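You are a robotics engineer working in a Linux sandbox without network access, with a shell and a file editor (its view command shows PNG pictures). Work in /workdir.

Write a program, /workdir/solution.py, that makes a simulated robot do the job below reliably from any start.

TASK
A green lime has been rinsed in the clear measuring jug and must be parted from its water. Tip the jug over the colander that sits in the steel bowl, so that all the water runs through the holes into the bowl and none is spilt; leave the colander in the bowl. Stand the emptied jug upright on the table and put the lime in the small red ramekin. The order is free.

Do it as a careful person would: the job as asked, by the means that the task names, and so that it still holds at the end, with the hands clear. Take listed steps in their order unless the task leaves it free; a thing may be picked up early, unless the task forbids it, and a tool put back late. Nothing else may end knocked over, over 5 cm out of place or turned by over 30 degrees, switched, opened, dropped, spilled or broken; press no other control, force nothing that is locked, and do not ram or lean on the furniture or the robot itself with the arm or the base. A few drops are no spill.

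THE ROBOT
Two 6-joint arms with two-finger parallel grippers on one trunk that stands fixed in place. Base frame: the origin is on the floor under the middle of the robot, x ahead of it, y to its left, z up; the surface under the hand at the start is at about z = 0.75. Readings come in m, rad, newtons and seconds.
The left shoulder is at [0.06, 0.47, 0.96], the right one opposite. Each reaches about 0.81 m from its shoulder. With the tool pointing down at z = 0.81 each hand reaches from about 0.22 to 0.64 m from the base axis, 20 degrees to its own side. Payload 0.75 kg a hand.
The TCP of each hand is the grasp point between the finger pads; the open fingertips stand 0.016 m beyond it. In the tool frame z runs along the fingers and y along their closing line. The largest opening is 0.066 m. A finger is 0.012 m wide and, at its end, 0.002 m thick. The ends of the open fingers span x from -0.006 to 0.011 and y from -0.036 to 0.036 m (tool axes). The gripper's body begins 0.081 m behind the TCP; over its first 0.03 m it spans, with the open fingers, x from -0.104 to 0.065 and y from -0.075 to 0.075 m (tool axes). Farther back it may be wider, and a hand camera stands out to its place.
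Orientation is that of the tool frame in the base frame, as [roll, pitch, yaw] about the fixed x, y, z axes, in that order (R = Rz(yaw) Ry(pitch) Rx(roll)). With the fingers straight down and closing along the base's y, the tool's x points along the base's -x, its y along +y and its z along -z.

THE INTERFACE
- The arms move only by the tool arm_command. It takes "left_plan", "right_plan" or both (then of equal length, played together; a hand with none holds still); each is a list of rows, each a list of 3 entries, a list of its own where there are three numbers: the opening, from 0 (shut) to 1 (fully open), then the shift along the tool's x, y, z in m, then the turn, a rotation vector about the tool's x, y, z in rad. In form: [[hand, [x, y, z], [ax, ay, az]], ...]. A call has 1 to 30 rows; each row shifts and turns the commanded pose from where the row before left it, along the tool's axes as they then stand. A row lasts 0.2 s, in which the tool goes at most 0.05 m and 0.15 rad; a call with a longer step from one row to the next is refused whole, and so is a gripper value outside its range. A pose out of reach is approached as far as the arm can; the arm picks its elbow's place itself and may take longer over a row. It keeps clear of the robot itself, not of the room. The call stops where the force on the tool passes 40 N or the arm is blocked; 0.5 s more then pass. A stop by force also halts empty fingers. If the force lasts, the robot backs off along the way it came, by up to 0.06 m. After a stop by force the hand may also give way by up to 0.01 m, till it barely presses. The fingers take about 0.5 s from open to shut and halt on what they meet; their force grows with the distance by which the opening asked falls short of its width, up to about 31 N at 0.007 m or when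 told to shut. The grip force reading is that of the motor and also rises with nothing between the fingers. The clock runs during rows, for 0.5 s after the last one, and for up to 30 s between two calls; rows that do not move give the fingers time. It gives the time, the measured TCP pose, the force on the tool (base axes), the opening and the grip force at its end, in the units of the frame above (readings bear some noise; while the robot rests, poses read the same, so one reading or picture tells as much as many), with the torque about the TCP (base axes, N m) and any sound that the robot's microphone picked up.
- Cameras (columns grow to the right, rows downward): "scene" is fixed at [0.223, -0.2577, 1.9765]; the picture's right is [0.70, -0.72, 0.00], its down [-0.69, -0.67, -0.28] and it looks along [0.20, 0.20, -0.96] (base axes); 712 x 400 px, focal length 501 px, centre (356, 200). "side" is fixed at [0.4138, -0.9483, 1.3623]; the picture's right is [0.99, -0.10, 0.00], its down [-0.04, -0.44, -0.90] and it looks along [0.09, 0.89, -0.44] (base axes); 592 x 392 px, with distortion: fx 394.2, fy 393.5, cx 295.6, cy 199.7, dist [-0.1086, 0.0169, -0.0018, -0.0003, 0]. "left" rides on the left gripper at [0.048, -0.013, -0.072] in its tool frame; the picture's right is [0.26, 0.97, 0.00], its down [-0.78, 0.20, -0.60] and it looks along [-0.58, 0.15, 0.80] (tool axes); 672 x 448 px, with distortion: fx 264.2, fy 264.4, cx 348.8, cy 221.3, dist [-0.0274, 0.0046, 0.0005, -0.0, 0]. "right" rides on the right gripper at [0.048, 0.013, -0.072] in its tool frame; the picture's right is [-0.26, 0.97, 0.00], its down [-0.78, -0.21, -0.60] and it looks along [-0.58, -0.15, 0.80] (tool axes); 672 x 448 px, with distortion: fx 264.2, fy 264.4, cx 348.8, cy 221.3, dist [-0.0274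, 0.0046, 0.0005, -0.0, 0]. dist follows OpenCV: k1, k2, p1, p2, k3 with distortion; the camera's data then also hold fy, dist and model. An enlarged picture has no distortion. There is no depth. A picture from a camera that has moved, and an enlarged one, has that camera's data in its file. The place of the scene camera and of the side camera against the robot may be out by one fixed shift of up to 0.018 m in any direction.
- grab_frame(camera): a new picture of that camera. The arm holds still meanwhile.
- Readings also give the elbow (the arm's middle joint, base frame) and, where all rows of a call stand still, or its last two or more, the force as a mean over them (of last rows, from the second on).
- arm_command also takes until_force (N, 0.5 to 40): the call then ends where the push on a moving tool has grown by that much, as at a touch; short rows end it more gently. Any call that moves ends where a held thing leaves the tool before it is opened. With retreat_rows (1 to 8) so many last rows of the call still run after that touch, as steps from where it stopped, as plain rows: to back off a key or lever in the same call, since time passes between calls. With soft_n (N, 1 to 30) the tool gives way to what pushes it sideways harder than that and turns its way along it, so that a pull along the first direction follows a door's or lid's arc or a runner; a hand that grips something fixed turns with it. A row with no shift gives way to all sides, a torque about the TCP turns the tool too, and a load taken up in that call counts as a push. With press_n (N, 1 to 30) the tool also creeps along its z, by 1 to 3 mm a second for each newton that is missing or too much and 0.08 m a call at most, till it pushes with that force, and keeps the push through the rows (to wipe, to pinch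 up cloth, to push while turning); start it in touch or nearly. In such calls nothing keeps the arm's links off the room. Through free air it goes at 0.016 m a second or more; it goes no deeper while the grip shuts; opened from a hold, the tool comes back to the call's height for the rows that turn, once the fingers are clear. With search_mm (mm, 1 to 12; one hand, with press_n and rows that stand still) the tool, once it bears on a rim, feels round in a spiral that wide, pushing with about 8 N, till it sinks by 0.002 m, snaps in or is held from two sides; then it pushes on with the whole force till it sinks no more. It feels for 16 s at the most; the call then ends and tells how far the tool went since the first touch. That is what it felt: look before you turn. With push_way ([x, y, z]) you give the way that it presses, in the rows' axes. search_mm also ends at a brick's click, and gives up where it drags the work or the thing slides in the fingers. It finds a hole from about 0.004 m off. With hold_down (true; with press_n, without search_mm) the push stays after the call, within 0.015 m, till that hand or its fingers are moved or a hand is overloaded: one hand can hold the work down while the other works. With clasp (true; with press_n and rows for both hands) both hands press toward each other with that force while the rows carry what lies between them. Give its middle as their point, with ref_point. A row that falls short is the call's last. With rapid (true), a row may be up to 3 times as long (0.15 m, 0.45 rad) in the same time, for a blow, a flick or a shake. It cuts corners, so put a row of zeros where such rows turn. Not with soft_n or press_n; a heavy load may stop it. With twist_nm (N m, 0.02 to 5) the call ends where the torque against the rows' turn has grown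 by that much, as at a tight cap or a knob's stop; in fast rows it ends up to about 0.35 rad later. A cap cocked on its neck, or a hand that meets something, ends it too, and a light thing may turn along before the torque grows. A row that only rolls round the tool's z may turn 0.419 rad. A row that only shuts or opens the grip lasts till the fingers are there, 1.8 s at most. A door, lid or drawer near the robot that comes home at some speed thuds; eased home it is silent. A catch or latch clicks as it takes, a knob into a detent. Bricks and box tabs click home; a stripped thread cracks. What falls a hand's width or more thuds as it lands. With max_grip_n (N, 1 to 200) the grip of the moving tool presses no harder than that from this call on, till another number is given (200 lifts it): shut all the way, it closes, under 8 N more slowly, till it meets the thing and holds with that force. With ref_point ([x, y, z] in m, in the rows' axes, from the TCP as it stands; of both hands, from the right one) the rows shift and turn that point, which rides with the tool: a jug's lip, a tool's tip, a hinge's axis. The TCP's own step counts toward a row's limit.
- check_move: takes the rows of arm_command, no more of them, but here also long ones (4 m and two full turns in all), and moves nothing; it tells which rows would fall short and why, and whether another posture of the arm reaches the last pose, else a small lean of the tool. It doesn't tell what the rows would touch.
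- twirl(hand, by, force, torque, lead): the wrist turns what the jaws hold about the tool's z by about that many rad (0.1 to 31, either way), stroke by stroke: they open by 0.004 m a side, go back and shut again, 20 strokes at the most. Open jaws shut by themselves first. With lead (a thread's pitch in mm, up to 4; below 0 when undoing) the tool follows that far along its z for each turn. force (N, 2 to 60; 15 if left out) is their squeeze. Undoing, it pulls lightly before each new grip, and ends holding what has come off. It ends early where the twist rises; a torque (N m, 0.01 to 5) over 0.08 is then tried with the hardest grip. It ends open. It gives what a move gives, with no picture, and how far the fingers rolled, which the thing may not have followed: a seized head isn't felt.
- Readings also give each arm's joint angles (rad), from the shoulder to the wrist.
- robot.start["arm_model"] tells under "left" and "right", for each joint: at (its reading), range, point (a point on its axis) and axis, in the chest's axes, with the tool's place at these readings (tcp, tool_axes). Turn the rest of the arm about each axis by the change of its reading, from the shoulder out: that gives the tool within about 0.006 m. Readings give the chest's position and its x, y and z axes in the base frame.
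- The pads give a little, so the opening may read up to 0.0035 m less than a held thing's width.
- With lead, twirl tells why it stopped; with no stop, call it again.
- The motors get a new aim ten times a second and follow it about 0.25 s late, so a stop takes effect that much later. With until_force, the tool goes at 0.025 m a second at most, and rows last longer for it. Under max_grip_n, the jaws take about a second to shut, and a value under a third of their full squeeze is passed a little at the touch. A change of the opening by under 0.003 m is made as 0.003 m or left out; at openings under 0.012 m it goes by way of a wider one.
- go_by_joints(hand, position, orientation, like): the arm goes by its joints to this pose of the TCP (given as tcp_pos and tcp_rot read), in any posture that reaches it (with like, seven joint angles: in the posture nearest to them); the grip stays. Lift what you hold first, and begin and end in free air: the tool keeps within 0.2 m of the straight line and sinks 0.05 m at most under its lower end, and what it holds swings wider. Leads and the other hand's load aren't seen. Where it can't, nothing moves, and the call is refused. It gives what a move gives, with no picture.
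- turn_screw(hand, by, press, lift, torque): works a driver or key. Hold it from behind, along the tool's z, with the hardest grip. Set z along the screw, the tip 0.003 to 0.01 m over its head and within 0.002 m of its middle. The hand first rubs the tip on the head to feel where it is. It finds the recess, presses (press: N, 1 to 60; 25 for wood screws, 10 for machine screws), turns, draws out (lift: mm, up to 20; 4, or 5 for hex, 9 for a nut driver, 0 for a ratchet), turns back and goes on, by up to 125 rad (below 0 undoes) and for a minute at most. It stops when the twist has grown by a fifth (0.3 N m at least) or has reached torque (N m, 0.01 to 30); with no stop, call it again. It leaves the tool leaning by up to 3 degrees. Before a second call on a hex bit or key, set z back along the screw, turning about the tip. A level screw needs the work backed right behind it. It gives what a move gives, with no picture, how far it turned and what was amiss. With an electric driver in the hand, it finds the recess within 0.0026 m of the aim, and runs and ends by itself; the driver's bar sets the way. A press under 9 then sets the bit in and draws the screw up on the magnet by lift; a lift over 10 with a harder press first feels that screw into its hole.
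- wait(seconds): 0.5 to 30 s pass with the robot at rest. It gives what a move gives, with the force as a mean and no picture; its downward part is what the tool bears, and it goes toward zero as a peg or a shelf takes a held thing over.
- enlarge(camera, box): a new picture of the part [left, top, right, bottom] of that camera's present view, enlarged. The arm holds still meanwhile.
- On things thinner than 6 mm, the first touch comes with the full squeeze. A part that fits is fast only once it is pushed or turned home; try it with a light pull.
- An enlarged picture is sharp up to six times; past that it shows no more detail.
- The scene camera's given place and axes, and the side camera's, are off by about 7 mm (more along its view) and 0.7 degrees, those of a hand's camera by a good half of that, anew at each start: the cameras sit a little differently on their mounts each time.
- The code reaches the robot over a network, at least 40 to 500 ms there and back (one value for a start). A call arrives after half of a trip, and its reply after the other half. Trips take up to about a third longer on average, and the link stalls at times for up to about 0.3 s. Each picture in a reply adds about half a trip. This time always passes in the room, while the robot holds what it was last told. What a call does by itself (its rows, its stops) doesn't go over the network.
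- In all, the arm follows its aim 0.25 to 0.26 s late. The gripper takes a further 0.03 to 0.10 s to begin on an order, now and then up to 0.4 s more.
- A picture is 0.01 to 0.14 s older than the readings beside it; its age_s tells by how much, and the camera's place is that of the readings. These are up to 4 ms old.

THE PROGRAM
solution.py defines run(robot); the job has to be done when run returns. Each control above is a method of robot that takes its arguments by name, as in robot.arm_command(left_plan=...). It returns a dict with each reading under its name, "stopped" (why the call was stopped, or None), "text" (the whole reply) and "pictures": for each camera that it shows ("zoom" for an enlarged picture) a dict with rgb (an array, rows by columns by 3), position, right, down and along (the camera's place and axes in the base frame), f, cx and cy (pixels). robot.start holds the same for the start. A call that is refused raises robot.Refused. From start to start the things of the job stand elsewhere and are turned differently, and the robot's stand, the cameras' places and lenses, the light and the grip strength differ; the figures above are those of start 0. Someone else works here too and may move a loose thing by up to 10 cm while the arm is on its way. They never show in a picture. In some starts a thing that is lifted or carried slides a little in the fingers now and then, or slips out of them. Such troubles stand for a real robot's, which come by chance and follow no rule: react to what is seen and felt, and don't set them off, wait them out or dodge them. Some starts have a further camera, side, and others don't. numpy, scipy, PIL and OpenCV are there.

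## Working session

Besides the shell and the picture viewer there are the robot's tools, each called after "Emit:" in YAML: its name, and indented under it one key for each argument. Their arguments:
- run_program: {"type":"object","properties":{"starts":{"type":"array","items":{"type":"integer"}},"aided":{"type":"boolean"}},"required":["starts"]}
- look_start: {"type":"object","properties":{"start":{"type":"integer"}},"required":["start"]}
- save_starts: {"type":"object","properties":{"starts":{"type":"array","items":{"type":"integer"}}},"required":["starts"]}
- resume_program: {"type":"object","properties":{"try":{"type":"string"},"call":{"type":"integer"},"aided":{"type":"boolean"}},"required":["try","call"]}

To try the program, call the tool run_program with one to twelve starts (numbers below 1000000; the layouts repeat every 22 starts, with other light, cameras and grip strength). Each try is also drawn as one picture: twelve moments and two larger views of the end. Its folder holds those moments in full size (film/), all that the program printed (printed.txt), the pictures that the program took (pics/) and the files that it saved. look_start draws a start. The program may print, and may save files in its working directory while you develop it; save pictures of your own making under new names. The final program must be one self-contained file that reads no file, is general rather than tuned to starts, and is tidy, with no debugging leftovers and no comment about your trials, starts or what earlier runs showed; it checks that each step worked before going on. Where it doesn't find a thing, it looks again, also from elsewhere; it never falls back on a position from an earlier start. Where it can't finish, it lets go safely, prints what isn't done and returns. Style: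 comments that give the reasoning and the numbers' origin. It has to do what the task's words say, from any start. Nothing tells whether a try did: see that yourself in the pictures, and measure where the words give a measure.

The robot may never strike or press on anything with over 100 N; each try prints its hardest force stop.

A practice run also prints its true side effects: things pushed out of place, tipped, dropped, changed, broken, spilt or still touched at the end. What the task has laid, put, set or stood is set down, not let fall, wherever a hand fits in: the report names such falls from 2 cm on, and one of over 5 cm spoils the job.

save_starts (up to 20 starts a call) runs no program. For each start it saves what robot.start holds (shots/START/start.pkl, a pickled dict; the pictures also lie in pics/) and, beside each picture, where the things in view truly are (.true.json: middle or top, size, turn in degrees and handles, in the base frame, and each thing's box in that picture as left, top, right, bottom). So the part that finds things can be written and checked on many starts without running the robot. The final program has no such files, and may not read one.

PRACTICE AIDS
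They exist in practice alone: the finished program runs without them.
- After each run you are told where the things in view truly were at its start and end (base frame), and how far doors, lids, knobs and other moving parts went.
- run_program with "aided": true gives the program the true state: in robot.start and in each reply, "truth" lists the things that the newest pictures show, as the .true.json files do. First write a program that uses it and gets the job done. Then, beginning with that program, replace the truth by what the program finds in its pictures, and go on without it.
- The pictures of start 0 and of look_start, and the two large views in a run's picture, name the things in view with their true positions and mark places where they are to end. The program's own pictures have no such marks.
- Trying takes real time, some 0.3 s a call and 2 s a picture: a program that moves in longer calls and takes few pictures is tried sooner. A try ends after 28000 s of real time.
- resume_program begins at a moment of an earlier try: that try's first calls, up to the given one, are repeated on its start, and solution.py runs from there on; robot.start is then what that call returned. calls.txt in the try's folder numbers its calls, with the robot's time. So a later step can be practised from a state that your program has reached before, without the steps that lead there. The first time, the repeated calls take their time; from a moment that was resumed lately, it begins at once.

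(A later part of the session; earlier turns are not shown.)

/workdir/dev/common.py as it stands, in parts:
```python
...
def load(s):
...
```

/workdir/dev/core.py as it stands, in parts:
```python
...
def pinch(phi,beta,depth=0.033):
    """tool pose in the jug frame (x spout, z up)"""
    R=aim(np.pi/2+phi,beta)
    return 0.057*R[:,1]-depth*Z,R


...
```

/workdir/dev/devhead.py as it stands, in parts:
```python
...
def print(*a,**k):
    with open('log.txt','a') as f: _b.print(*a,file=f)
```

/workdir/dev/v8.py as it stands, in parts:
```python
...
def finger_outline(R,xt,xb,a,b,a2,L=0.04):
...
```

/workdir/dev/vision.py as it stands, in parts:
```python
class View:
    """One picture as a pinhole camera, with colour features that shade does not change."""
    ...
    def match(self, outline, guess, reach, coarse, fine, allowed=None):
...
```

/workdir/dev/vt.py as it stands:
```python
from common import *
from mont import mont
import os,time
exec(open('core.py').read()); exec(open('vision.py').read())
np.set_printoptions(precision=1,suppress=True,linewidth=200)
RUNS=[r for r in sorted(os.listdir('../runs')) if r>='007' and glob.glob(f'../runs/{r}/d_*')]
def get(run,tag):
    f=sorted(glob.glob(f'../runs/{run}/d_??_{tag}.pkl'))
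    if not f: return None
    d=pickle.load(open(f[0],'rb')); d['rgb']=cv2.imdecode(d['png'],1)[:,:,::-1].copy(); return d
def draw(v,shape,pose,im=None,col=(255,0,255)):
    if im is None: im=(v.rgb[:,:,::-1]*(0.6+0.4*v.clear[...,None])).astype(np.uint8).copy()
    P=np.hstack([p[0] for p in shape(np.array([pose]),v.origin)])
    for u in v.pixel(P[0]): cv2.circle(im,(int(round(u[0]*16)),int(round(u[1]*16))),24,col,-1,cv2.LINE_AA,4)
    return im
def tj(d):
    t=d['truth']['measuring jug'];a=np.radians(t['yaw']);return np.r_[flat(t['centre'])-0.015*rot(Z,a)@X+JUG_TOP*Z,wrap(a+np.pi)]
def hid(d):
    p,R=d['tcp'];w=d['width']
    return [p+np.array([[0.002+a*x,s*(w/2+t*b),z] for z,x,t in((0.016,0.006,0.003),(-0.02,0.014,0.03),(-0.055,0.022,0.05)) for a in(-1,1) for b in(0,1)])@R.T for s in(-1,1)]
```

```bash
cd /workdir; for s in 12 15 20 33; do echo == $s; awk '/PIC back/,/PIC released/' runs/009_start$s/log.txt | cut -c1-150; done; echo; sed -n 1,200p runs/009_start20/log.txt | grep -v -e INHAND | cut -c1-170 | head -70
```

```text
== 12
PIC back {'measuri': ([0.376, -0.319, 0.969], 91.0, 8), 'lime': ([0.404, -0.04, 0.807], 24.0, 92), 'ramekin': ([0.388, 0.352, 0.773], 150.0, 0), 'cola
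t=65.8 r p=[ 0.3322 -0.309   0.9087] e=[ 0.5  0.9 -1.7] [ 0.2 -0.6  0.2] drift=[2. 1. 2.] D=0.275 s=[1. 1.] |F|=6 Fz=5.4 w=0.0024 q=[ 0.41  0.63 -0.88
t=67.2 r p=[ 0.3315 -0.3076  0.8981] e=[ 1.2 -0.5 -1.1] [-0.2  0.  -0.2] drift=[3. 0. 1.] D=0.271 s=[1. 1.] |F|=8 Fz=8.2 w=0.0024 q=[ 0.46  0.57 -0.94
t=68.5 r p=[ 0.3337 -0.3056  0.8935] e=[-1.  -2.5 -3.5] [-0.3  0.7 -0.6] drift=[3. 0. 1.] D=0.268 s=[1. 1.] |F|=11 Fz=11.4 w=0.0024 q=[ 0.48  0.55 -0.
t=69.9 r p=[ 0.3354 -0.305   0.8886] e=[-2.7 -3.1 -4.6] [-0.4  1.  -0.8] drift=[3. 0. 1.] D=0.265 s=[1. 1.] |F|=15 Fz=14.3 w=0.0027 q=[ 0.5   0.52 -1.
t=71.3 r p=[ 0.337  -0.3037  0.8875] e=[-4.3 -4.4 -9.5] [-0.8  1.6 -0.5] drift=[3. 0. 1.] D=0.263 s=[1. 1.] |F|=26 Fz=25.1 w=0.0027 q=[ 0.52  0.5  -1.
INHAND down [ 21. -49.  64.] 0.0027
PIC down {'measuri': ([0.384, -0.323, 0.822], 90.0, 0), 'lime': ([0.404, -0.04, 0.807], 24.0, 92), 'ramekin': ([0.388, 0.352, 0.773], 150.0, 0), 'cola
grip 0.4 0.0267 0.2 None
grip 1.0 0.0657 0.0 None
t=78.0 r p=[ 0.34   -0.3025  0.9679] e=[-3.  -1.2 -2.4] [-0.2  0.8 -0. ] drift=[ 1. -1. -1.] D=0.311 s=[-1. -1.] |F|=10 Fz=-10.0 w=0.0657 q=[ 0.32  0.
INHAND released [ 55. -47. 136.] 0.0657
PIC released {'measuri': ([0.385, -0.322, 0.822], 89.0, 0), 'lime': ([0.404, -0.04, 0.807], 24.0, 92), 'ramekin': ([0.388, 0.352, 0.773], 150.0, 0), '
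== 15
PIC back {'measuri': ([0.425, -0.168, 0.99], 78.0, 5), 'lime': ([0.492, 0.136, 0.807], 71.0, 30), 'ramekin': ([0.31, 0.38, 0.773], 53.0, 0), 'colande'
t=59.6 r p=[ 0.3859 -0.1411  0.9118] e=[ 1.7  3.2 -4.8] [0.4 0.1 0.1] drift=[2. 2. 4.] D=0.403 s=[1. 1.] |F|=6 Fz=6.2 w=0.0043 q=[ 0.03  0.62 -0.08]
t=60.9 r p=[ 0.3861 -0.1368  0.8972] e=[ 1.5 -1.1 -0.2] [-0.1 -0.2  0. ] drift=[3. 1. 4.] D=0.400 s=[1. 1.] |F|=6 Fz=5.4 w=0.0043 q=[ 0.05  0.58 -0.08
t=62.1 r p=[ 0.3869 -0.1372  0.8907] e=[ 0.7 -0.7 -0.7] [-0.1  0.2 -0.3] drift=[3. 1. 4.] D=0.398 s=[1. 1.] |F|=7 Fz=6.3 w=0.0043 q=[ 0.05  0.55 -0.09
t=63.3 r p=[ 0.3872 -0.1373  0.8849] e=[ 0.4 -0.6 -0.9] [-0.1  0.2 -0.3] drift=[3. 1. 4.] D=0.396 s=[1. 1.] |F|=6 Fz=5.3 w=0.0043 q=[ 0.05  0.53 -0.1 
t=64.5 r p=[ 0.387  -0.1376  0.8782] e=[ 0.6 -0.3 -0.2] [-0.1  0.2 -0.2] drift=[3. 1. 4.] D=0.395 s=[1. 1.] |F|=6 Fz=5.7 w=0.0043 q=[ 0.05  0.51 -0.1 
t=65.7 r p=[ 0.3871 -0.1374  0.8727] e=[ 0.5 -0.5 -0.7] [-0.1  0.2 -0.2] drift=[3. 1. 4.] D=0.393 s=[1. 1.] |F|=7 Fz=6.3 w=0.0043 q=[ 0.05  0.5  -0.1 
t=66.9 r p=[ 0.3871 -0.1379  0.8671] e=[ 0.5  0.  -1.1] [-0.1  0.2 -0.2] drift=[3. 1. 4.] D=0.392 s=[1. 1.] |F|=6 Fz=5.9 w=0.0043 q=[ 0.05  0.48 -0.1 
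t=68.1 r p=[ 0.3878 -0.1366  0.8661] e=[-0.2 -1.3 -6.1] [-0.6  0.6 -0.1] drift=[3. 1. 4.] D=0.391 s=[1. 1.] |F|=12 Fz=12.1 w=0.0042 q=[ 0.05  0.46 -0.
INHAND down [ 11. -45.  38.] 0.0042
PIC down {'measuri': ([0.426, -0.162, 0.827], 80.0, 4), 'lime': ([0.492, 0.136, 0.807], 71.0, 30), 'ramekin': ([0.31, 0.38, 0.773], 53.0, 0), 'colande
grip 0.4 0.0263 0.0 None
grip 1.0 0.0659 0.1 None
t=74.0 r p=[ 0.3911 -0.136   0.9448] e=[-3.3 -0.6 -0.7] [-0.6  0.5 -0.4] drift=[0. 1. 3.] D=0.417 s=[-1. -1.] |F|=10 Fz=-9.5 w=0.0659 q=[ 0.05  0.71 -
INHAND released [ 48. -43. 113.] 0.0659
PIC released {'measuri': ([0.427, -0.16, 0.822], 80.0, 0), 'lime': ([0.492, 0.136, 0.807], 71.0, 30), 'ramekin': ([0.31, 0.38, 0.773], 53.0, 0), 'cola
== 20
PIC back {'measuri': ([0.427, -0.315, 0.992], 90.0, 9), 'lime': ([0.517, -0.069, 0.807], 128.0, 163), 'ramekin': ([0.357, 0.206, 0.773], -143.0, 0), '
t=53.9 r p=[ 0.3806 -0.3071  0.9081] e=[ 2.1  4.  -1.1] [ 0.1 -0.1  0.4] drift=[4. 0. 2.] D=0.319 s=[1. 1.] |F|=7 Fz=6.1 w=0.0025 q=[ 0.43  0.65 -0.95
t=54.9 r p=[ 0.3827 -0.3044  0.8974] e=[ 0.   1.3 -0.4] [-0.2 -0.1  0.1] drift=[4. 1. 2.] D=0.315 s=[1. 1.] |F|=7 Fz=6.0 w=0.0025 q=[ 0.46  0.61 -0.98
t=56.0 r p=[ 0.3836 -0.3028  0.8898] e=[-0.9 -0.3  0.2] [ 0.1 -0.  -0.3] drift=[4. 1. 2.] D=0.312 s=[1. 1.] |F|=7 Fz=6.2 w=0.0025 q=[ 0.47  0.59 -1.  
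t=57.1 r p=[ 0.3839 -0.3023  0.8841] e=[-1.2 -0.8 -0.1] [ 0.1 -0.  -0.4] drift=[4. 1. 2.] D=0.310 s=[1. 1.] |F|=6 Fz=5.4 w=0.0025 q=[ 0.49  0.57 -1.02
t=58.1 r p=[ 0.3836 -0.3023  0.8778] e=[-0.9 -0.8  0.2] [ 0.  -0.1 -0.3] drift=[4. 1. 2.] D=0.308 s=[1. 1.] |F|=7 Fz=5.6 w=0.0025 q=[ 0.51  0.55 -1.04
t=59.2 r p=[ 0.3843 -0.3022  0.8711] e=[-1.6 -0.9  0.9] [ 0.   0.  -0.3] drift=[4. 1. 2.] D=0.307 s=[1. 1.] |F|=8 Fz=7.5 w=0.0025 q=[ 0.53  0.53 -1.07
t=60.3 r p=[ 0.3857 -0.301   0.8698] e=[-3.  -2.1 -3.8] [-0.4  0.5 -0.1] drift=[4. 1. 2.] D=0.305 s=[1. 1.] |F|=15 Fz=14.7 w=0.0025 q=[ 0.55  0.51 -1.
t=61.3 r p=[ 0.3869 -0.2993  0.8663] e=[-4.2 -3.8 -6.3] [-0.6  1.  -0.3] drift=[4. 1. 2.] D=0.303 s=[1. 1.] |F|=17 Fz=16.6 w=0.0029 q=[ 0.58  0.49 -1.
INHAND down [  5. -49.  40.] 0.0029
PIC down {'measuri': ([0.435, -0.316, 0.829], 89.0, 6), 'lime': ([0.517, -0.069, 0.807], 128.0, 163), 'ramekin': ([0.357, 0.206, 0.773], -143.0, 0), '
grip 0.4 0.0259 0.2 None
grip 1.0 0.0659 0.0 None
t=66.6 r p=[ 0.3922 -0.2968  0.9442] e=[-5.3 -2.5  0.1] [-0.1  0.9 -0.2] drift=[-0. -1.  2.] D=0.340 s=[-1. -1.] |F|=11 Fz=-10.8 w=0.0659 q=[ 0.37  0.
INHAND released [ 39. -41. 117.] 0.0659
PIC released {'measuri': ([0.436, -0.308, 0.822], 93.0, 0), 'lime': ([0.517, -0.069, 0.807], 128.0, 163), 'ramekin': ([0.357, 0.206, 0.773], -143.0, 0
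== 33
PIC back {'measuri': ([0.535, -0.197, 0.996], 71.0, 3), 'lime': ([0.542, -0.231, 0.949], 27.0, 150), 'ramekin': ([0.606, 0.326, 0.773], 147.0, 0), 'co
t=59.0 r p=[ 0.4902 -0.1705  0.9121] e=[ 3.5  2.4 -5.1] [ 0.3  0.2 -0.4] drift=[2. 2. 8.] D=0.423 s=[1. 1.] |F|=5 Fz=3.9 w=0.0084 q=[ 0.71  0.48 -1.04
t=60.2 r p=[ 0.4928 -0.1683  0.8971] e=[ 0.9  0.2 -0.1] [-0.1  0.  -0.1] drift=[2. 2. 7.] D=0.421 s=[1. 1.] |F|=5 Fz=4.3 w=0.0084 q=[ 0.77  0.45 -1.1 
t=61.3 r p=[ 0.4933 -0.1682  0.8897] e=[0.4 0.1 0.3] [-0.1 -0.4  0.3] drift=[2. 2. 7.] D=0.420 s=[1. 1.] |F|=3 Fz=2.9 w=0.0084 q=[ 0.79  0.44 -1.11]
t=62.5 r p=[ 0.4935 -0.1682  0.8838] e=[0.2 0.1 0.2] [-0.1 -0.4  0.5] drift=[2. 2. 7.] D=0.419 s=[1. 1.] |F|=5 Fz=3.8 w=0.0084 q=[ 0.81  0.42 -1.14]
t=63.7 r p=[ 0.4933 -0.168   0.8792] e=[ 0.4 -0.1 -1.2] [-0.1 -0.3  0.4] drift=[2. 2. 7.] D=0.417 s=[1. 1.] |F|=6 Fz=4.2 w=0.0084 q=[ 0.83  0.41 -1.16
t=64.9 r p=[ 0.4932 -0.1682  0.8721] e=[ 0.5  0.1 -0.1] [-0.  -0.4  0.4] drift=[2. 2. 7.] D=0.416 s=[1. 1.] |F|=7 Fz=4.6 w=0.0084 q=[ 0.86  0.4  -1.19
t=66.0 r p=[ 0.4923 -0.1683  0.8665] e=[ 1.4  0.2 -0.5] [-0.2 -0.3  0.4] drift=[2. 2. 7.] D=0.416 s=[1. 1.] |F|=6 Fz=5.3 w=0.0084 q=[ 0.9   0.39 -1.23
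t=67.2 r p=[ 0.4931 -0.1679  0.8627] e=[ 0.6 -0.2 -2.7] [-0.2 -0.2  0.4] drift=[2. 2. 7.] D=0.415 s=[1. 1.] |F|=7 Fz=6.6 w=0.0084 q=[ 0.92  0.38 -1.25
t=68.4 r p=[ 0.4947 -0.1669  0.8632] e=[-1.  -1.2 -9.2] [-0.8  0.6  0.7] drift=[2. 2. 7.] D=0.414 s=[1. 1.] |F|=12 Fz=11.6 w=0.0084 q=[ 0.98  0.36 -1.
INHAND down [ 27. -54.  27.] 0.0084
PIC down {'measuri': ([0.538, -0.2, 0.825], 70.0, 3), 'lime': ([0.544, -0.235, 0.778], 26.0, 152), 'ramekin': ([0.606, 0.326, 0.773], 147.0, 0), 'cola
grip 0.4 0.0262 0.0 None
grip 1.0 0.0661 0.1 None
t=74.1 r p=[ 0.4979 -0.1652  0.9437] e=[-3.2 -1.7 -2.5] [-0.3  0.9  0.2] drift=[-0.  1.  5.] D=0.434 s=[-1. -1.] |F|=10 Fz=-9.6 w=0.0661 q=[ 0.61  0.5
INHAND released [ 83. -53.  90.] 0.0661
PIC released {'measuri': ([0.54, -0.199, 0.822], 73.0, 0), 'lime': ([0.545, -0.234, 0.776], 29.0, 151), 'ramekin': ([0.606, 0.326, 0.773], 147.0, 0), 

t=6.7 l p=[0.2863 0.5209 1.117 ] e=[ 3.7 -0.9  3. ] [ 1.4 -0.2  0.1] drift=[0. 0. 0.] D=0.430 s=[-1.  1.] |F|=13 Fz=8.2 w=0.0659 q=[-0.02  1.77  0.04]
t=9.4 r p=[ 0.2878 -0.5206  1.1193] e=[2.2 0.6 0.7] [-0.8 -0.1 -0.1] drift=[0. 0. 0.] D=0.430 s=[-1.  1.] |F|=15 Fz=9.1 w=0.0659 q=[ 0.01  1.77 -0.03]
PIC scene {'measuri': ([0.43, -0.32, 0.822], 90.0, 0), 'lime': ([0.43, -0.335, 0.777], 90.0, 0), 'ramekin': ([0.357, 0.206, 0.773], -143.0, 0)}
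PIC zjug {'measuri': ([0.43, -0.32, 0.822], 90.0, 0), 'lime': ([0.43, -0.335, 0.777], 90.0, 0), 'ramekin': ([0.357, 0.206, 0.773], -143.0, 0)}
PIC zbowl {'measuri': ([0.43, -0.32, 0.822], 90.0, 0), 'lime': ([0.43, -0.335, 0.777], 90.0, 0), 'ramekin': ([0.357, 0.206, 0.773], -143.0, 0)}
PIC zram {'measuri': ([0.43, -0.32, 0.822], 90.0, 0), 'lime': ([0.43, -0.335, 0.777], 90.0, 0), 'ramekin': ([0.357, 0.206, 0.773], -143.0, 0)}
pour plan 0.01309999999999999 (56, 65, 95, np.float64(0.5479331468769174))
t=14.5 r p=[ 0.388  -0.3549  1.0118] e=[1.2 2.1 3. ] [ 0.1 -0.9  0.1] drift=[1. 2. 2.] D=0.409 s=[1. 1.] |F|=5 Fz=4.7 w=0.0659 q=[ 0.12  1.27 -0.73]
PIC jug1 {'measuri': ([0.43, -0.32, 0.822], 90.0, 0), 'lime': ([0.43, -0.335, 0.777], 90.0, 0), 'ramekin': ([0.357, 0.206, 0.773], -143.0, 0), 'colande': ([0.47, -0.055, 
t=16.4 r p=[ 0.3837 -0.3037  0.9357] e=[-1.   0.6  1.3] [ 0.   0.  -0.3] drift=[0. 2. 3.] D=0.332 s=[1. 1.] |F|=7 Fz=6.9 w=0.0659 q=[ 0.39  0.74 -0.89]
PIC jug2 {'measuri': ([0.43, -0.32, 0.822], 90.0, 0), 'lime': ([0.43, -0.335, 0.777], 90.0, 0), 'ramekin': ([0.357, 0.206, 0.773], -143.0, 0), 'colande': ([0.47, -0.055, 
t=18.3 r p=[ 0.381  -0.3011  0.8638] e=[ 1.7 -2.  -1.8] [ 0.  -0.1  0.2] drift=[2. 1. 2.] D=0.304 s=[1. 1.] |F|=8 Fz=7.1 w=0.0659 q=[ 0.55  0.5  -1.07]
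t=19.4 r p=[ 0.3811 -0.3008  0.8611] e=[ 1.6 -2.3  0.9] [-0.2  0.1 -0.4] drift=[ 3. -1.  3.] D=0.304 s=[1. 1.] |F|=4 Fz=4.2 w=0.0659 q=[ 0.57  0.49 -1.11]
PIC jug3 {'measuri': ([0.43, -0.32, 0.822], 90.0, 0), 'lime': ([0.43, -0.335, 0.777], 90.0, 0), 'ramekin': ([0.357, 0.206, 0.773], -143.0, 0), 'colande': ([0.47, -0.055, 
grip 0.0 0.0054 25.9 None
PIC jug3b {'measuri': ([0.426, -0.326, 0.824], 82.0, 1), 'lime': ([0.425, -0.341, 0.778], 82.0, 1), 'ramekin': ([0.357, 0.206, 0.773], -143.0, 0), 'colande': ([0.47, -0.0
t=23.3 r p=[ 0.384  -0.3036  0.8898] e=[-1.3  0.5  2.2] [-0.1 -0.2  0.2] drift=[ 2. -1.  4.] D=0.313 s=[-1. -1.] |F|=16 Fz=-15.8 w=0.005 q=[ 0.48  0.59 -1.  ]
PIC jug4 {'measuri': ([0.427, -0.327, 0.85], 80.0, 2), 'lime': ([0.427, -0.339, 0.805], 81.0, 6), 'ramekin': ([0.357, 0.206, 0.773], -143.0, 0), 'colande': ([0.47, -0.055
t=25.4 r p=[ 0.383  -0.3045  1.022 ] e=[-0.3  1.4  2. ] [0.1 0.1 0.4] drift=[2. 0. 6.] D=0.381 s=[-1. -1.] |F|=14 Fz=-14.4 w=0.0029 q=[ 0.3   1.02 -0.75]
PIC jug5 {'measuri': ([0.428, -0.318, 0.98], 89.0, 8), 'lime': ([0.428, -0.343, 0.931], 86.0, 8), 'ramekin': ([0.357, 0.206, 0.773], -143.0, 0), 'colande': ([0.47, -0.055
PIC zbowl2 {'measuri': ([0.428, -0.318, 0.98], 89.0, 8), 'lime': ([0.428, -0.341, 0.932], 86.0, 3), 'ramekin': ([0.357, 0.206, 0.773], -143.0, 0), 'colande': ([0.47, -0.0
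t=30.2 r p=[0.3882 0.0456 1.0521] e=[-4.2  2.2  9.6] [1.9 0.3 0. ] drift=[-2.  2. 14.] D=0.548 s=[ 1. -1.] |F|=28 Fz=-8.4 w=0.0029 q=[ 1.    1.13 -0.61]
PIC pour45 {'measuri': ([0.415, 0.069, 1.005], 92.0, 50), 'lime': ([0.411, 0.077, 0.951], 77.0, 34), 'ramekin': ([0.357, 0.206, 0.773], -143.0, 0), 'colande': ([0.47, -0.
PIC zpour45 {'measuri': ([0.415, 0.069, 1.005], 92.0, 50), 'lime': ([0.409, 0.074, 0.951], 77.0, 36), 'ramekin': ([0.357, 0.206, 0.773], -143.0, 0), 'colande': ([0.47, -0
t=35.0 r p=[0.4184 0.0076 1.0238] e=[ 2.8 -3.5  0.8] [ 0.4 -0.5 -0.7] drift=[ 1. -1. 14.] D=0.515 s=[1. 1.] |F|=9 Fz=2.5 w=0.0025 q=[ 1.78  1.39 -1.04]
   TEXT heard: thud
t=40.0 r p=[ 0.4706 -0.05    1.0697] e=[-0.8 -3.1  0.3] [ 0.1 -0.4 -0.1] drift=[-0. -3. 15.] D=0.517 s=[1. 1.] |F|=16 Fz=4.3 w=0.0025 q=[ 2.32  1.71 -0.9 ]
PIC pour120 {'measuri': ([0.479, 0.001, 1.071], -16.0, 126), 'lime': ([0.517, -0.069, 0.807], 128.0, 163), 'ramekin': ([0.357, 0.206, 0.773], -143.0, 0), 'colande': ([0.4
PIC zpour120 {'measuri': ([0.479, 0.001, 1.071], -16.0, 126), 'lime': ([0.517, -0.069, 0.807], 128.0, 163), 'ramekin': ([0.357, 0.206, 0.773], -143.0, 0), 'colande': ([0.
t=48.8 r p=[ 0.3762 -0.0634  1.064 ] e=[ 1.9  1.1 -5.2] [-0.8  0.5  0. ] drift=[ 1. -2. 10.] D=0.484 s=[-1.  1.] |F|=21 Fz=1.5 w=0.0025 q=[ 0.81  1.05 -0.67]
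t=51.7 r p=[ 0.3817 -0.3028  1.0333] e=[ 1.  -0.3 -9.3] [-1.5  0.1  0.3] drift=[ 2. -3.  3.] D=0.381 s=[-1.  1.] |F|=16 Fz=3.6 w=0.0025 q=[ 0.32  1.05 -0.76]
PIC back {'measuri': ([0.427, -0.315, 0.992], 90.0, 9), 'lime': ([0.517, -0.069, 0.807], 128.0, 163), 'ramekin': ([0.357, 0.206, 0.773], -143.0, 0), 'colande': ([0.47, -0
t=53.9 r p=[ 0.3806 -0.3071  0.9081] e=[ 2.1  4.  -1.1] [ 0.1 -0.1  0.4] drift=[4. 0. 2.] D=0.319 s=[1. 1.] |F|=7 Fz=6.1 w=0.0025 q=[ 0.43  0.65 -0.95]
t=54.9 r p=[ 0.3827 -0.3044  0.8974] e=[ 0.   1.3 -0.4] [-0.2 -0.1  0.1] drift=[4. 1. 2.] D=0.315 s=[1. 1.] |F|=7 Fz=6.0 w=0.0025 q=[ 0.46  0.61 -0.98]
t=56.0 r p=[ 0.3836 -0.3028  0.8898] e=[-0.9 -0.3  0.2] [ 0.1 -0.  -0.3] drift=[4. 1. 2.] D=0.312 s=[1. 1.] |F|=7 Fz=6.2 w=0.0025 q=[ 0.47  0.59 -1.  ]
t=57.1 r p=[ 0.3839 -0.3023  0.8841] e=[-1.2 -0.8 -0.1] [ 0.1 -0.  -0.4] drift=[4. 1. 2.] D=0.310 s=[1. 1.] |F|=6 Fz=5.4 w=0.0025 q=[ 0.49  0.57 -1.02]
t=58.1 r p=[ 0.3836 -0.3023  0.8778] e=[-0.9 -0.8  0.2] [ 0.  -0.1 -0.3] drift=[4. 1. 2.] D=0.308 s=[1. 1.] |F|=7 Fz=5.6 w=0.0025 q=[ 0.51  0.55 -1.04]
t=59.2 r p=[ 0.3843 -0.3022  0.8711] e=[-1.6 -0.9  0.9] [ 0.   0.  -0.3] drift=[4. 1. 2.] D=0.307 s=[1. 1.] |F|=8 Fz=7.5 w=0.0025 q=[ 0.53  0.53 -1.07]
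t=60.3 r p=[ 0.3857 -0.301   0.8698] e=[-3.  -2.1 -3.8] [-0.4  0.5 -0.1] drift=[4. 1. 2.] D=0.305 s=[1. 1.] |F|=15 Fz=14.7 w=0.0025 q=[ 0.55  0.51 -1.08]
t=61.3 r p=[ 0.3869 -0.2993  0.8663] e=[-4.2 -3.8 -6.3] [-0.6  1.  -0.3] drift=[4. 1. 2.] D=0.303 s=[1. 1.] |F|=17 Fz=16.6 w=0.0029 q=[ 0.58  0.49 -1.12]
PIC down {'measuri': ([0.435, -0.316, 0.829], 89.0, 6), 'lime': ([0.517, -0.069, 0.807], 128.0, 163), 'ramekin': ([0.357, 0.206, 0.773], -143.0, 0), 'colande': ([0.47, -0
grip 0.4 0.0259 0.2 None
grip 1.0 0.0659 0.0 None
t=66.6 r p=[ 0.3922 -0.2968  0.9442] e=[-5.3 -2.5  0.1] [-0.1  0.9 -0.2] drift=[-0. -1.  2.] D=0.340 s=[-1. -1.] |F|=11 Fz=-10.8 w=0.0659 q=[ 0.37  0.75 -0.87]
PIC released {'measuri': ([0.436, -0.308, 0.822], 93.0, 0), 'lime': ([0.517, -0.069, 0.807], 128.0, 163), 'ramekin': ([0.357, 0.206, 0.773], -143.0, 0), 'colande': ([0.47
t=68.4 r p=[ 0.3806 -0.3026  1.0239] e=[ 2.1 -0.5 -1.9] [-0.3  0.3 -0.5] drift=[ 2. -1.  0.] D=0.380 s=[-1. -1.] |F|=9 Fz=-9.4 w=0.0659 q=[ 0.31  1.02 -0.76]
t=72.2 r p=[ 0.2912 -0.52    1.121 ] e=[-1.2  0.  -1. ] [-0.4  0.7  0. ] drift=[ 2. -1.  0.] D=0.430 s=[-1. -1.] |F|=8 Fz=-8.3 w=0.0659 q=[ 0.01  1.76 -0.02]
PIC scene2 {'measuri': ([0.436, -0.308, 0.822], 93.0, 0), 'lime': ([0.517, -0.069, 0.807], 128.0, 163), 'ramekin': ([0.357, 0.206, 0.773], -143.0, 0)}
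PIC zlime {'measuri': ([0.436, -0.308, 0.822], 93.0, 0), 'lime': ([0.517, -0.069, 0.807], 128.0, 163), 'ramekin': ([0.357, 0.206, 0.773], -143.0, 0)}
PIC zjug2 {'measuri': ([0.436, -0.308, 0.822], 93.0, 0), 'lime': ([0.517, -0.069, 0.807], 128.0, 163), 'ramekin': ([0.357, 0.206, 0.773], -143.0, 0)}
t=78.2 l p=[0.3628 0.014  0.986 ] e=[-0.2 -2.3  2. ] [-0.5 -0.3  0.1] drift=[-0. -2.  2.] D=0.527 s=[ 1. -1.] |F|=17 Fz=-3.0 w=0.0659 q=[ 0.03  1.13 -0.1 ]
PIC col1 {'measuri': ([0.436, -0.308, 0.822], 93.0, 0), 'lime': ([0.517, -0.069, 0.807], 128.0, 163), 'ramekin': ([0.357, 0.206, 0.773], -143.0, 0), 'colande': ([0.47, -0
LIME r 0.04904079934095695 axis vs radial 144.58733855692742
hand plan cost 0.0404 body 0.010 fingers -0.001 span 0.004 D 0.589 lean 35 roll 45
t=81.1 l p=[ 0.4757 -0.0694  0.8895] e=[2.9 2.  3.9] [-0.1 -0.5  0. ] drift=[ 2. -0.  5.] D=0.575 s=[ 1. -1.] |F|=26 Fz=-0.3 w=0.0659 q=[0.04 0.81 0.71]
t=82.2 l p=[ 0.4779 -0.0677  0.8885] e=[0.7 0.3 4.9] [-0.2 -0.3  0.2] drift=[ 3. -0.  9.] D=0.575 s=[-1.  1.] |F|=23 Fz=-3.7 w=0.0659 q=[0.04 0.81 0.72]
t=83.3 l p=[ 0.48   -0.0678  0.8912] e=[-1.4  0.4  2.2] [ 0.1 -0.   0. ] drift=[ 2.  0. 10.] D=0.575 s=[-1. -1.] |F|=7 Fz=-7.0 w=0.0659 q=[0.04 0.81 0.72]
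t=84.4 l p=[ 0.479  -0.0645  0.8896] e=[-0.4 -2.9  3.8] [-0.5 -0.1 -0.1] drift=[ 1. -2. 13.] D=0.575 s=[-1.  1.] |F|=33 Fz=-1.5 w=0.0659 q=[0.04 0.8  0.72]
t=85.4 l p=[ 0.4807 -0.0678  0.8985] e=[-2.1  0.4 -5.1] [ 0.3  0.3 -0.2] drift=[-0. -2.  9.] D=0.575 s=[-1. -1.] |F|=7 Fz=-4.7 w=0.0659 q=[0.04 0.81 0.71]
PIC lime1 {'measuri': ([0.436, -0.308, 0.822], 93.0, 0), 'lime': ([0.517, -0.069, 0.807], 128.0, 163), 'ramekin': ([0.357, 0.206, 0.773], -143.0, 0), 'colande': ([0.47, -
t=87.0 l p=[ 0.4951 -0.0683  0.8575] e=[ 1.8  1.2 -5.3] [0.2 0.2 0.1] drift=[ 1. -1.  5.] D=0.581 s=[ 1. -1.] |F|=18 Fz=3.2 w=0.0659 q=[0.02 0.76 0.75]
t=88.0 l p=[ 0.4975 -0.0687  0.8556] e=[-0.6  1.6 -3.4] [0.6 0.6 0.1] drift=[1. 0. 2.] D=0.581 s=[ 1. -1.] |F|=7 Fz=4.0 w=0.0659 q=[0.02 0.75 0.75]
t=89.1 l p=[ 0.4955 -0.0679  0.85  ] e=[1.4 0.8 2.2] [ 0.2 -0.2  0.2] drift=[2. 1. 4.] D=0.581 s=[ 1. -1.] |F|=29 Fz=0.9 w=0.0659 q=[0.01 0.76 0.76]
t=90.1 l p=[ 0.4992 -0.0683  0.8586] e=[-2.3  1.2 -6.4] [ 0.2  0.2 -0.2] drift=[ 0.  2. -1.] D=0.581 s=[-1. -1.] |F|=16 Fz=-3.8 w=0.0659 q=[0.02 0.78 0.75]
t=91.2 l p=[ 0.4954 -0.0633  0.8453] e=[ 1.5 -3.8  6.9] [-0.8 -0.6 -0.2] drift=[ 1. -1.  5.] D=0.581 s=[-1.  1.] |F|=26 Fz=-0.7 w=0.0659 q=[0.02 0.77 0.75]
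PIC lime2 {'measuri': ([0.436, -0.308, 0.822], 93.0, 0), 'lime': ([0.517, -0.069, 0.807], 128.0, 163), 'ramekin': ([0.357, 0.206, 0.773], -143.0, 0), 'colande': ([0.47, -
t=92.9 l p=[ 0.514  -0.069   0.8124] e=[ 1.1  2.2 -1.3] [ 0.1  0.2 -0.2] drift=[2. 1. 3.] D=0.589 s=[ 1. -1.] |F|=29 Fz=5.4 w=0.0659 q=[0.01 0.75 0.77]
t=94.0 l p=[ 0.5141 -0.0691  0.8121] e=[ 1.   2.3 -1. ] [ 0.6 -0.2  0.4] drift=[3. 2. 3.] D=0.589 s=[1. 1.] |F|=17 Fz=7.9 w=0.0659 q=[-0.02  0.75  0.8 ]
t=95.0 l p=[ 0.5143 -0.0689  0.812 ] e=[ 0.8  2.1 -0.9] [ 0.5 -0.1 -0.1] drift=[4. 4. 2.] D=0.589 s=[1. 1.] |F|=7 Fz=5.9 w=0.0659 q=[-0.01  0.75  0.78]
t=96.1 l p=[ 0.5143 -0.0688  0.8114] e=[ 0.8  2.  -0.3] [ 0.2  0.  -0.2] drift=[4. 6. 2.] D=0.589 s=[1. 1.] |F|=11 Fz=4.8 w=0.0655 q=[0.   0.75 0.78]
```

```bash
cd /workdir/dev; grep -H "pour plan" ../runs/00[89]*/log.txt | sed 's/np.float64//' | cut -c9-; cat > t10.py <<'EOF'
exec(open('core.py').read())
def gate(phi,beta,depth):
    p,R=pinch(np.radians(phi),np.radians(beta),depth)
    out=[]
    for a in np.radians([0,25]):
        low=0.06*np.array([np.cos(a),np.sin(a),0]); l=(low-p)@R
        c=np.clip(l,[-0.03,-0.075,-0.115],[0.03,0.075,-0.081]); out.append(np.linalg.norm(l-c))
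    return np.round(1000*np.array(out))
for phi in(40,48,56,64):
    for beta in(45,50,55,65,75):
        print(phi,beta,[tuple(gate(phi,beta,d).astype(int).tolist()) for d in(0.014,0.02,0.026,0.033)])
EOF
python3 t10.py
```

```text
008_start1/log.txt:pour plan 0.012224396332250517 (40, 65, 125, (0.5700000000000001))
008_start10/log.txt:pour plan 0.012299999999999995 (48, 65, 110, (0.5699999999999998))
008_start11/log.txt:pour plan 0.06384716169835301 (56, 50, 110, (0.5802253586261956))
008_start2/log.txt:pour plan 0.014685980307269494 (56, 65, 125, (0.57))
008_start3/log.txt:pour plan 0.013099999999999987 (56, 65, 125, (0.5108000014919003))
008_start4/log.txt:pour plan 0.012283636273761727 (40, 65, 125, (0.5700000000000001))
008_start5/log.txt:pour plan 0.012004542214721466 (48, 65, 125, (0.5700000000000001))
008_start6/log.txt:pour plan 0.013959609914527072 (56, 65, 125, (0.5700000000000001))
008_start7/log.txt:pour plan 0.014358460765483536 (56, 65, 125, (0.5700000000000001))
008_start8/log.txt:pour plan 0.012299999999999997 (48, 65, 110, (0.57))
008_start9/log.txt:pour plan 0.01372403340890269 (56, 65, 125, (0.5700000000000001))
009_start12/log.txt:pour plan 0.013846018381774525 (56, 65, 125, (0.5136075287875261))
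009_start13/log.txt:pour plan 0.012996884818068778 (56, 65, 125, (0.57))
009_start14/log.txt:pour plan 0.01625642787993185 (48, 75, 110, (0.5700000000000001))
009_start15/log.txt:pour plan 0.013177088421696426 (48, 65, 125, (0.5700000000000001))
009_start16/log.txt:pour plan 0.01604417779738621 (48, 75, 125, (0.5700000000000001))
009_start17/log.txt:pour plan 0.013094325087205119 (40, 65, 125, (0.5700000000000001))
009_start18/log.txt:pour plan 0.01569626936577609 (64, 65, 80, (0.5613055255102464))
009_start19/log.txt:pour plan 0.012069712464367213 (48, 65, 125, (0.5700000000000001))
009_start20/log.txt:pour plan 0.01309999999999999 (56, 65, 95, (0.5479331468769174))
009_start21/log.txt:pour plan 0.013099999999999997 (56, 65, 110, (0.5018317833085653))
009_start26/log.txt:pour plan 0.016076741470075036 (40, 65, 125, (0.5700000000000001))
009_start33/log.txt:pour plan 0.07051741021690203 (56, 50, 110, (0.5818597219033794))
40 45 [(52, 72), (48, 69), (45, 65), (41, 61)]
40 50 [(53, 72), (50, 69), (46, 65), (42, 61)]
40 55 [(55, 73), (51, 69), (47, 65), (42, 60)]
40 65 [(59, 74), (54, 69), (50, 65), (45, 60)]
40 75 [(64, 75), (59, 70), (54, 65), (48, 60)]
48 45 [(45, 66), (42, 63), (38, 59), (34, 55)]
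48 50 [(47, 67), (43, 63), (39, 59), (35, 55)]
48 55 [(49, 67), (45, 63), (41, 59), (36, 55)]
48 65 [(54, 69), (49, 65), (44, 60), (39, 56)]
48 75 [(61, 72), (55, 67), (50, 62), (44, 57)]
56 45 [(39, 60), (35, 56), (32, 53), (27, 49)]
56 50 [(41, 60), (37, 57), (33, 53), (28, 49)]
56 55 [(44, 62), (39, 58), (35, 54), (30, 49)]
56 65 [(51, 65), (45, 60), (40, 56), (34, 51)]
56 75 [(59, 68), (53, 63), (47, 58), (41, 53)]
64 45 [(34, 53), (30, 49), (26, 46), (21, 42)]
64 50 [(37, 54), (32, 50), (28, 47), (23, 43)]
64 55 [(40, 56), (35, 52), (30, 48), (24, 43)]
64 65 [(48, 60), (42, 55), (36, 50), (30, 45)]
64 75 [(57, 64), (51, 59), (45, 54), (39, 49)]
```

```bash
cd /workdir/dev; python3 - <<'EOF'
from common import *
import os
d=load(0)[0]; print(d['arm_model']['left']); 
S=set()
for s in os.listdir('../shots'):
    d=load(int(s))[0]; m=d['arm_model']['left']
    S.add((tuple(np.round(d['chest position'],2)),tuple(np.round(m['joints'][1]['point'],2)) if 'joints' in m else None,tuple(sorted(d['pictures']))))
print(S)
EOF
cat table.py | head -20; grep -h "hand plan" ../runs/00[89]*/log.txt | awk 'NR%3==1' | sort -k12 | tail -24
```

```text
{'at': [0.86743, 0.08744, 0.0, 1.25786, -0.0007, 1.80834, 0.86481], 'range': [[-3.05433, 3.05433], [-1.81514, 1.22173], [0.0, 0.0], [0.03491, 3.10669], [-3.05433, 3.05433], [-1.8326, 2.19911], [-3.05433, 3.05433]], 'point': [[0.06, 0.47, -0.048], [0.06, 0.47, 0.0], [0.06, 0.47, 0.0], [0.1153, 0.4048, 0.2937], [0.2414, 0.2561, 0.3384], [0.3044, 0.1818, 0.3607], [0.3037, 0.1828, 0.256]], 'axis': [[0.0, 0.0, -1.0], [0.7627, 0.6467, 0.0], [0.0, 0.0, 0.0], [0.7627, 0.6467, 0.0], [-0.6304, 0.7434, -0.2236], [0.7626, 0.6469, 0.0007], [0.0072, -0.0096, 0.9999]], 'slides': [False, False, False, False, False, False, False], 'tcp': [0.303, 0.1837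, 0.161], 'tool_axes': [[-1.0, 0.0017, 0.0064], [0.0018, 1.0, 0.0096], [-0.0064, 0.0096, -0.9999]]}
{((np.float64(-0.0), np.float64(-0.0), np.float64(0.96)), None, ('left', 'right', 'scene', 'side'))}
import json,pickle,glob,sys
import numpy as np
for s in range(11,40):
    d=pickle.load(open(f'shots/{s}/start.pkl','rb'))
    T={}
    for f in glob.glob(f'shots/{s}/pics/*.true.json'):
        for t in json.load(open(f))['things']: T[t['name']]=t
    j=T['measuring jug'];b=T['steel mixing bowl'];l=T['lime'];r=T['ramekin'];c=T.get('colander',{});tb=T.get('side table top',{})
    print(s,'J',j['centre'][:2],j['yaw'],'| B',b['centre'][:2],c.get('yaw'),'| R',r['centre'][:2],'| T',tb.get('top'),tb.get('yaw'),[k for k in T if k not in('measuring jug','steel mixing bowl','lime','ramekin','colander','side table top')], len(d['pictures']), 'L',np.round(d['left_tcp_pos'],2),'R',np.round(d['right_tcp_pos'],2))
hand plan cost 0.0153 body 0.020 fingers -0.002 span 0.000 D 0.480 lean 21 roll -8
hand plan cost 0.0178 body 0.022 fingers 0.001 span 0.002 D 0.484 lean 21 roll -96
hand plan cost 0.0153 body 0.019 fingers 0.002 span 0.003 D 0.485 lean 14 roll 12
hand plan cost 0.0082 body 0.018 fingers 0.004 span 0.000 D 0.527 lean 7 roll 35
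hand plan cost 0.0126 body 0.026 fingers 0.001 span 0.001 D 0.531 lean 21 roll 74
hand plan cost 0.0039 body 0.020 fingers 0.012 span 0.000 D 0.535 lean 7 roll -137
hand plan cost 0.0233 body 0.022 fingers -0.003 span 0.000 D 0.537 lean 14 roll 158
hand plan cost 0.0046 body 0.023 fingers 0.008 span 0.000 D 0.550 lean 14 roll -115
hand plan cost 0.0030 body 0.020 fingers 0.008 span 0.000 D 0.554 lean 7 roll -90
hand plan cost 0.0157 body 0.012 fingers 0.004 span 0.001 D 0.563 lean 7 roll -2
hand plan cost 0.0061 body 0.018 fingers 0.014 span 0.000 D 0.578 lean 0 roll -30
hand plan cost 0.0360 body 0.007 fingers 0.004 span 0.010 D 0.580 lean 21 roll 22
hand plan cost 0.0297 body 0.011 fingers 0.002 span 0.004 D 0.582 lean 21 roll -22
hand plan cost 0.0404 body 0.010 fingers -0.001 span 0.004 D 0.589 lean 35 roll 45
hand plan cost 0.0441 body 0.010 fingers -0.001 span 0.009 D 0.589 lean 7 roll 161
hand plan cost 0.0533 body 0.004 fingers -0.004 span 0.000 D 0.590 lean 35 roll -50
hand plan cost 0.0134 body 0.017 fingers 0.005 span 0.000 D 0.593 lean 21 roll -6
hand plan cost 0.0470 body 0.004 fingers 0.013 span 0.010 D 0.594 lean 7 roll -16
hand plan cost 0.0247 body 0.012 fingers 0.003 span 0.000 D 0.595 lean 14 roll -99
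hand plan cost 0.0197 body 0.015 fingers 0.008 span 0.002 D 0.595 lean 21 roll 21
hand plan cost 0.0192 body 0.018 fingers 0.003 span 0.001 D 0.596 lean 7 roll 74
```

```bash
cd /workdir/dev; cat v2.py; cat > v13.py <<'EOF'
__name__='x'
exec(open('v8.py').read())
x=[0.0085,-0.002,0.19,0.45,0.17]
for run in RUNS:
    out=[]
    d=get(run,'jug1');p,R=d['tcp'];v=View(d); j,s=v.match(finger_outline(R,*x),p,[0.012]*3,0.002,0.0005); off=(j-p)@R
    for tag in('jug1','released'):
        d=get(run,tag);p,R=d['tcp'];d['position']=d['position']-R@off; v=View(d,hid(d));g=tj(d)
        j,sj=v.match(jug_outline,g[:3],[0.03,0.03,0.012],0.006,0.003)
        l,s=v.match(lime_outline,j-0.118*Z,[0.04,0.04,0],0.005,0.0025)
        out.append('%s rim %.2f lime %.2f'%(tag,sj,s))
    d=get(run,'lime5')
    if d:
        e=get(run,'col1');p,R=e['tcp'];v=View(e); j,s=v.match(finger_outline(R,*x),p,[0.012]*3,0.002,0.0005); off=(j-p)@R
        for tag in('lime5','ram1','ram3'):
            d=get(run,tag);p,R=d['tcp'];d['position']=d['position']-R@off; v=View(d)
            v.origin=(v.origin-p)@R; v.axes=v.axes@R
            l,s=v.match(lime_outline,[0,0,0.005,0],[0.015,0.0,0.015,1.5],0.003,0.001)
            out.append('%s %.2f'%(1000*l[[0,2]],s))
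        out.append('true %s'%(1000*(np.array(d['truth']['lime']['centre'])-p)@R))
    print(run,*out,sep=' | ')
EOF
python3 v13.py
```

```text
exec(open('vt.py').read())
ims=[];lab=[]
for run in RUNS:
    d=get(run,'zjug');v=View(d);T=d['truth'];t=time.time()
    j,sj=v.match(Jug(),tj(d)[:3],[0.06,0.06,0],0.006,0.0015)
    j,sj2=v.match(Jug(),np.r_[j,0],[0.003,0.003,0,np.pi],0.003,0.0015)
    l,sl=v.match(Lime(),np.r_[j[:2],0.777],[0.05,0.05,0],0.006,0.003)
    im=draw(v,Jug(),j);im=draw(v,Lime(),l,im,(255,255,0));u=v.pixel(j[:3]-0.05*Z).astype(int)
    im=cv2.getRectSubPix(im,(300,300),(float(u[0]),float(u[1])));ims.append(im);lab.append('%s %.2f %.2f %.0f'%(run[4:],sj2,sl,np.degrees(wrap(j[3]-tj(d)[3]))))
mont(ims,'m1.png',6,1,lab)
007_start0 | jug1 rim 0.40 lime 0.65 | released rim 0.25 lime 0.04 | [11.3  2. ] 0.45 | [11.3  2.8] 0.69 | [11.3  2.8] 0.69 | true [12.4  0.5  2.8]
008_start1 | jug1 rim 0.43 lime 0.64 | released rim 0.24 lime 0.04 | [5.2 8.7] 0.42 | [ 5.2 11. ] 0.54 | [ 5.2 10.3] 0.55 | true [ 3.8 -2.8  7.1]
008_start10 | jug1 rim 0.48 lime 0.69 | released rim 0.23 lime 0.06 | [-1.5  3.5] 0.45 | [0.8 2. ] 0.59 | [-0.8  2.8] 0.60 | true [2.4 1.3 2.3]
008_start11 | jug1 rim 0.40 lime 0.65 | released rim 0.19 lime 0.02 | [-3.8  2.8] 0.36 | [-2.3  2. ] 0.41 | [18.  -5.5] 0.46 | true [-0.4 -0.4  1.1]
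008_start2 | jug1 rim 0.48 lime 0.67 | released rim 0.27 lime 0.06 | [-1.5  3.5] 0.39 | [-0.8  3.5] 0.48 | [-2.3  4.2] 0.50 | true [-1.3  0.4  2.8]
008_start3 | jug1 rim 0.40 lime 0.64 | released rim 0.23 lime 0.03 | [-4.5 -2.5] 0.38 | [-3.8 -1. ] 0.53 | [-3.8 -1.8] 0.50 | true [-6.9  6.5 -1.5]
008_start4 | jug1 rim 0.39 lime 0.65 | released rim 0.26 lime 0.06 | [-1.5 -1.8] 0.46 | [-1.5 -0.2] 0.52 | [-7.5 -1.8] 0.46 | true [-7.6 -1.3  1.1]
008_start5 | jug1 rim 0.49 lime 0.67 | released rim 0.27 lime 0.04 | [6.  0.5] 0.39 | [3.8 5.8] 0.63 | [3.8 5.8] 0.62 | true [4.3 3.7 3.7]
008_start6 | jug1 rim 0.51 lime 0.62 | released rim 0.27 lime 0.04 | [-1.5  2. ] 0.42 | [0.  2.8] 0.49 | [-0.8  2.8] 0.48 | true [-0.5  0.2  4. ]
008_start7 | jug1 rim 0.48 lime 0.67 | released rim 0.28 lime 0.06 | [-4.5  5. ] 0.45 | [-3.   4.2] 0.48 | [-4.5  6.5] 0.49 | true [-4.3 -2.5  2.7]
008_start8 | jug1 rim 0.40 lime 0.67 | released rim 0.21 lime 0.04 | [6. 5.] 0.51 | [4.5 4.2] 0.49 | [15.8  5. ] 0.47 | true [ 6.3  0.6 -0.5]
008_start9 | jug1 rim 0.40 lime 0.63 | released rim 0.28 lime 0.06 | [0.8 3.5] 0.45 | [3.  4.2] 0.56 | [3.  4.2] 0.55 | true [2.3 1.  2. ]
009_start12 | jug1 rim 0.45 lime 0.68 | released rim 0.32 lime 0.04 | [ 3.8 -2.5] 0.40 | [ 4.5 -3.3] 0.51 | [ 3.8 -2.5] 0.53 | true [ 2.  -2.2 -4. ]
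009_start13 | jug1 rim 0.50 lime 0.66 | released rim 0.23 lime 0.05
009_start14 | jug1 rim 0.44 lime 0.69 | released rim 0.24 lime 0.06 | [ 3.8 10.2] 0.50 | [ 3.  12.5] 0.46 | [ 3.  12.5] 0.48 | true [ 1.5 -1.9 14.7]
009_start15 | jug1 rim 0.49 lime 0.66 | released rim 0.24 lime 0.06 | [ 0.  10.3] 0.58 | [-0.8  9.5] 0.50 | [-1.5  9.5] 0.52 | true [-0.6 -1.1  5.4]
009_start16 | jug1 rim 0.47 lime 0.64 | released rim 0.26 lime 0.06 | [-10.5   6.5] 0.43 | [-11.2   6.5] 0.40 | [-15.    7.2] 0.45 | true [-12.3   3.4   5.6]
009_start17 | jug1 rim 0.45 lime 0.63 | released rim 0.32 lime 0.07 | [-4.5  2. ] 0.40 | [-6.   5.8] 0.49 | [-6.  2.] 0.48 | true [-5.2  2.7  2.9]
009_start18 | jug1 rim 0.40 lime 0.68 | released rim 0.21 lime 0.05 | [-3.8  9.5] 0.46 | [-4.5  9.5] 0.49 | [-3.8  8. ] 0.53 | true [-1.   1.   5.7]
009_start19 | jug1 rim 0.50 lime 0.64 | released rim 0.23 lime 0.05 | [ 2.3 11.8] 0.41 | [ 3.  12.5] 0.54 | [ 2.3 11. ] 0.51 | true [ 3.2 -1.  10.4]
009_start20 | jug1 rim 0.46 lime 0.67 | released rim 0.23 lime 0.06 | [6.  6.5] 0.42 | [6.  6.5] 0.66 | [5.2 6.5] 0.59 | true [ 1.7 -5.   7.5]
009_start21 | jug1 rim 0.45 lime 0.69 | released rim 0.30 lime 0.06 | [-1.5 11. ] 0.30 | [ 3.8 14. ] 0.39 | [ 3.8 13.3] 0.44 | true [ 4.7 -5.  11.4]
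009_start26 | jug1 rim 0.39 lime 0.68 | released rim 0.23 lime 0.05 | [-4.5  4.2] 0.51 | [-3.8  5. ] 0.54 | [-3.8  5. ] 0.50 | true [-3.8  1.2  6.3]
009_start33 | jug1 rim 0.51 lime 0.66 | released rim 0.16 lime 0.02
```

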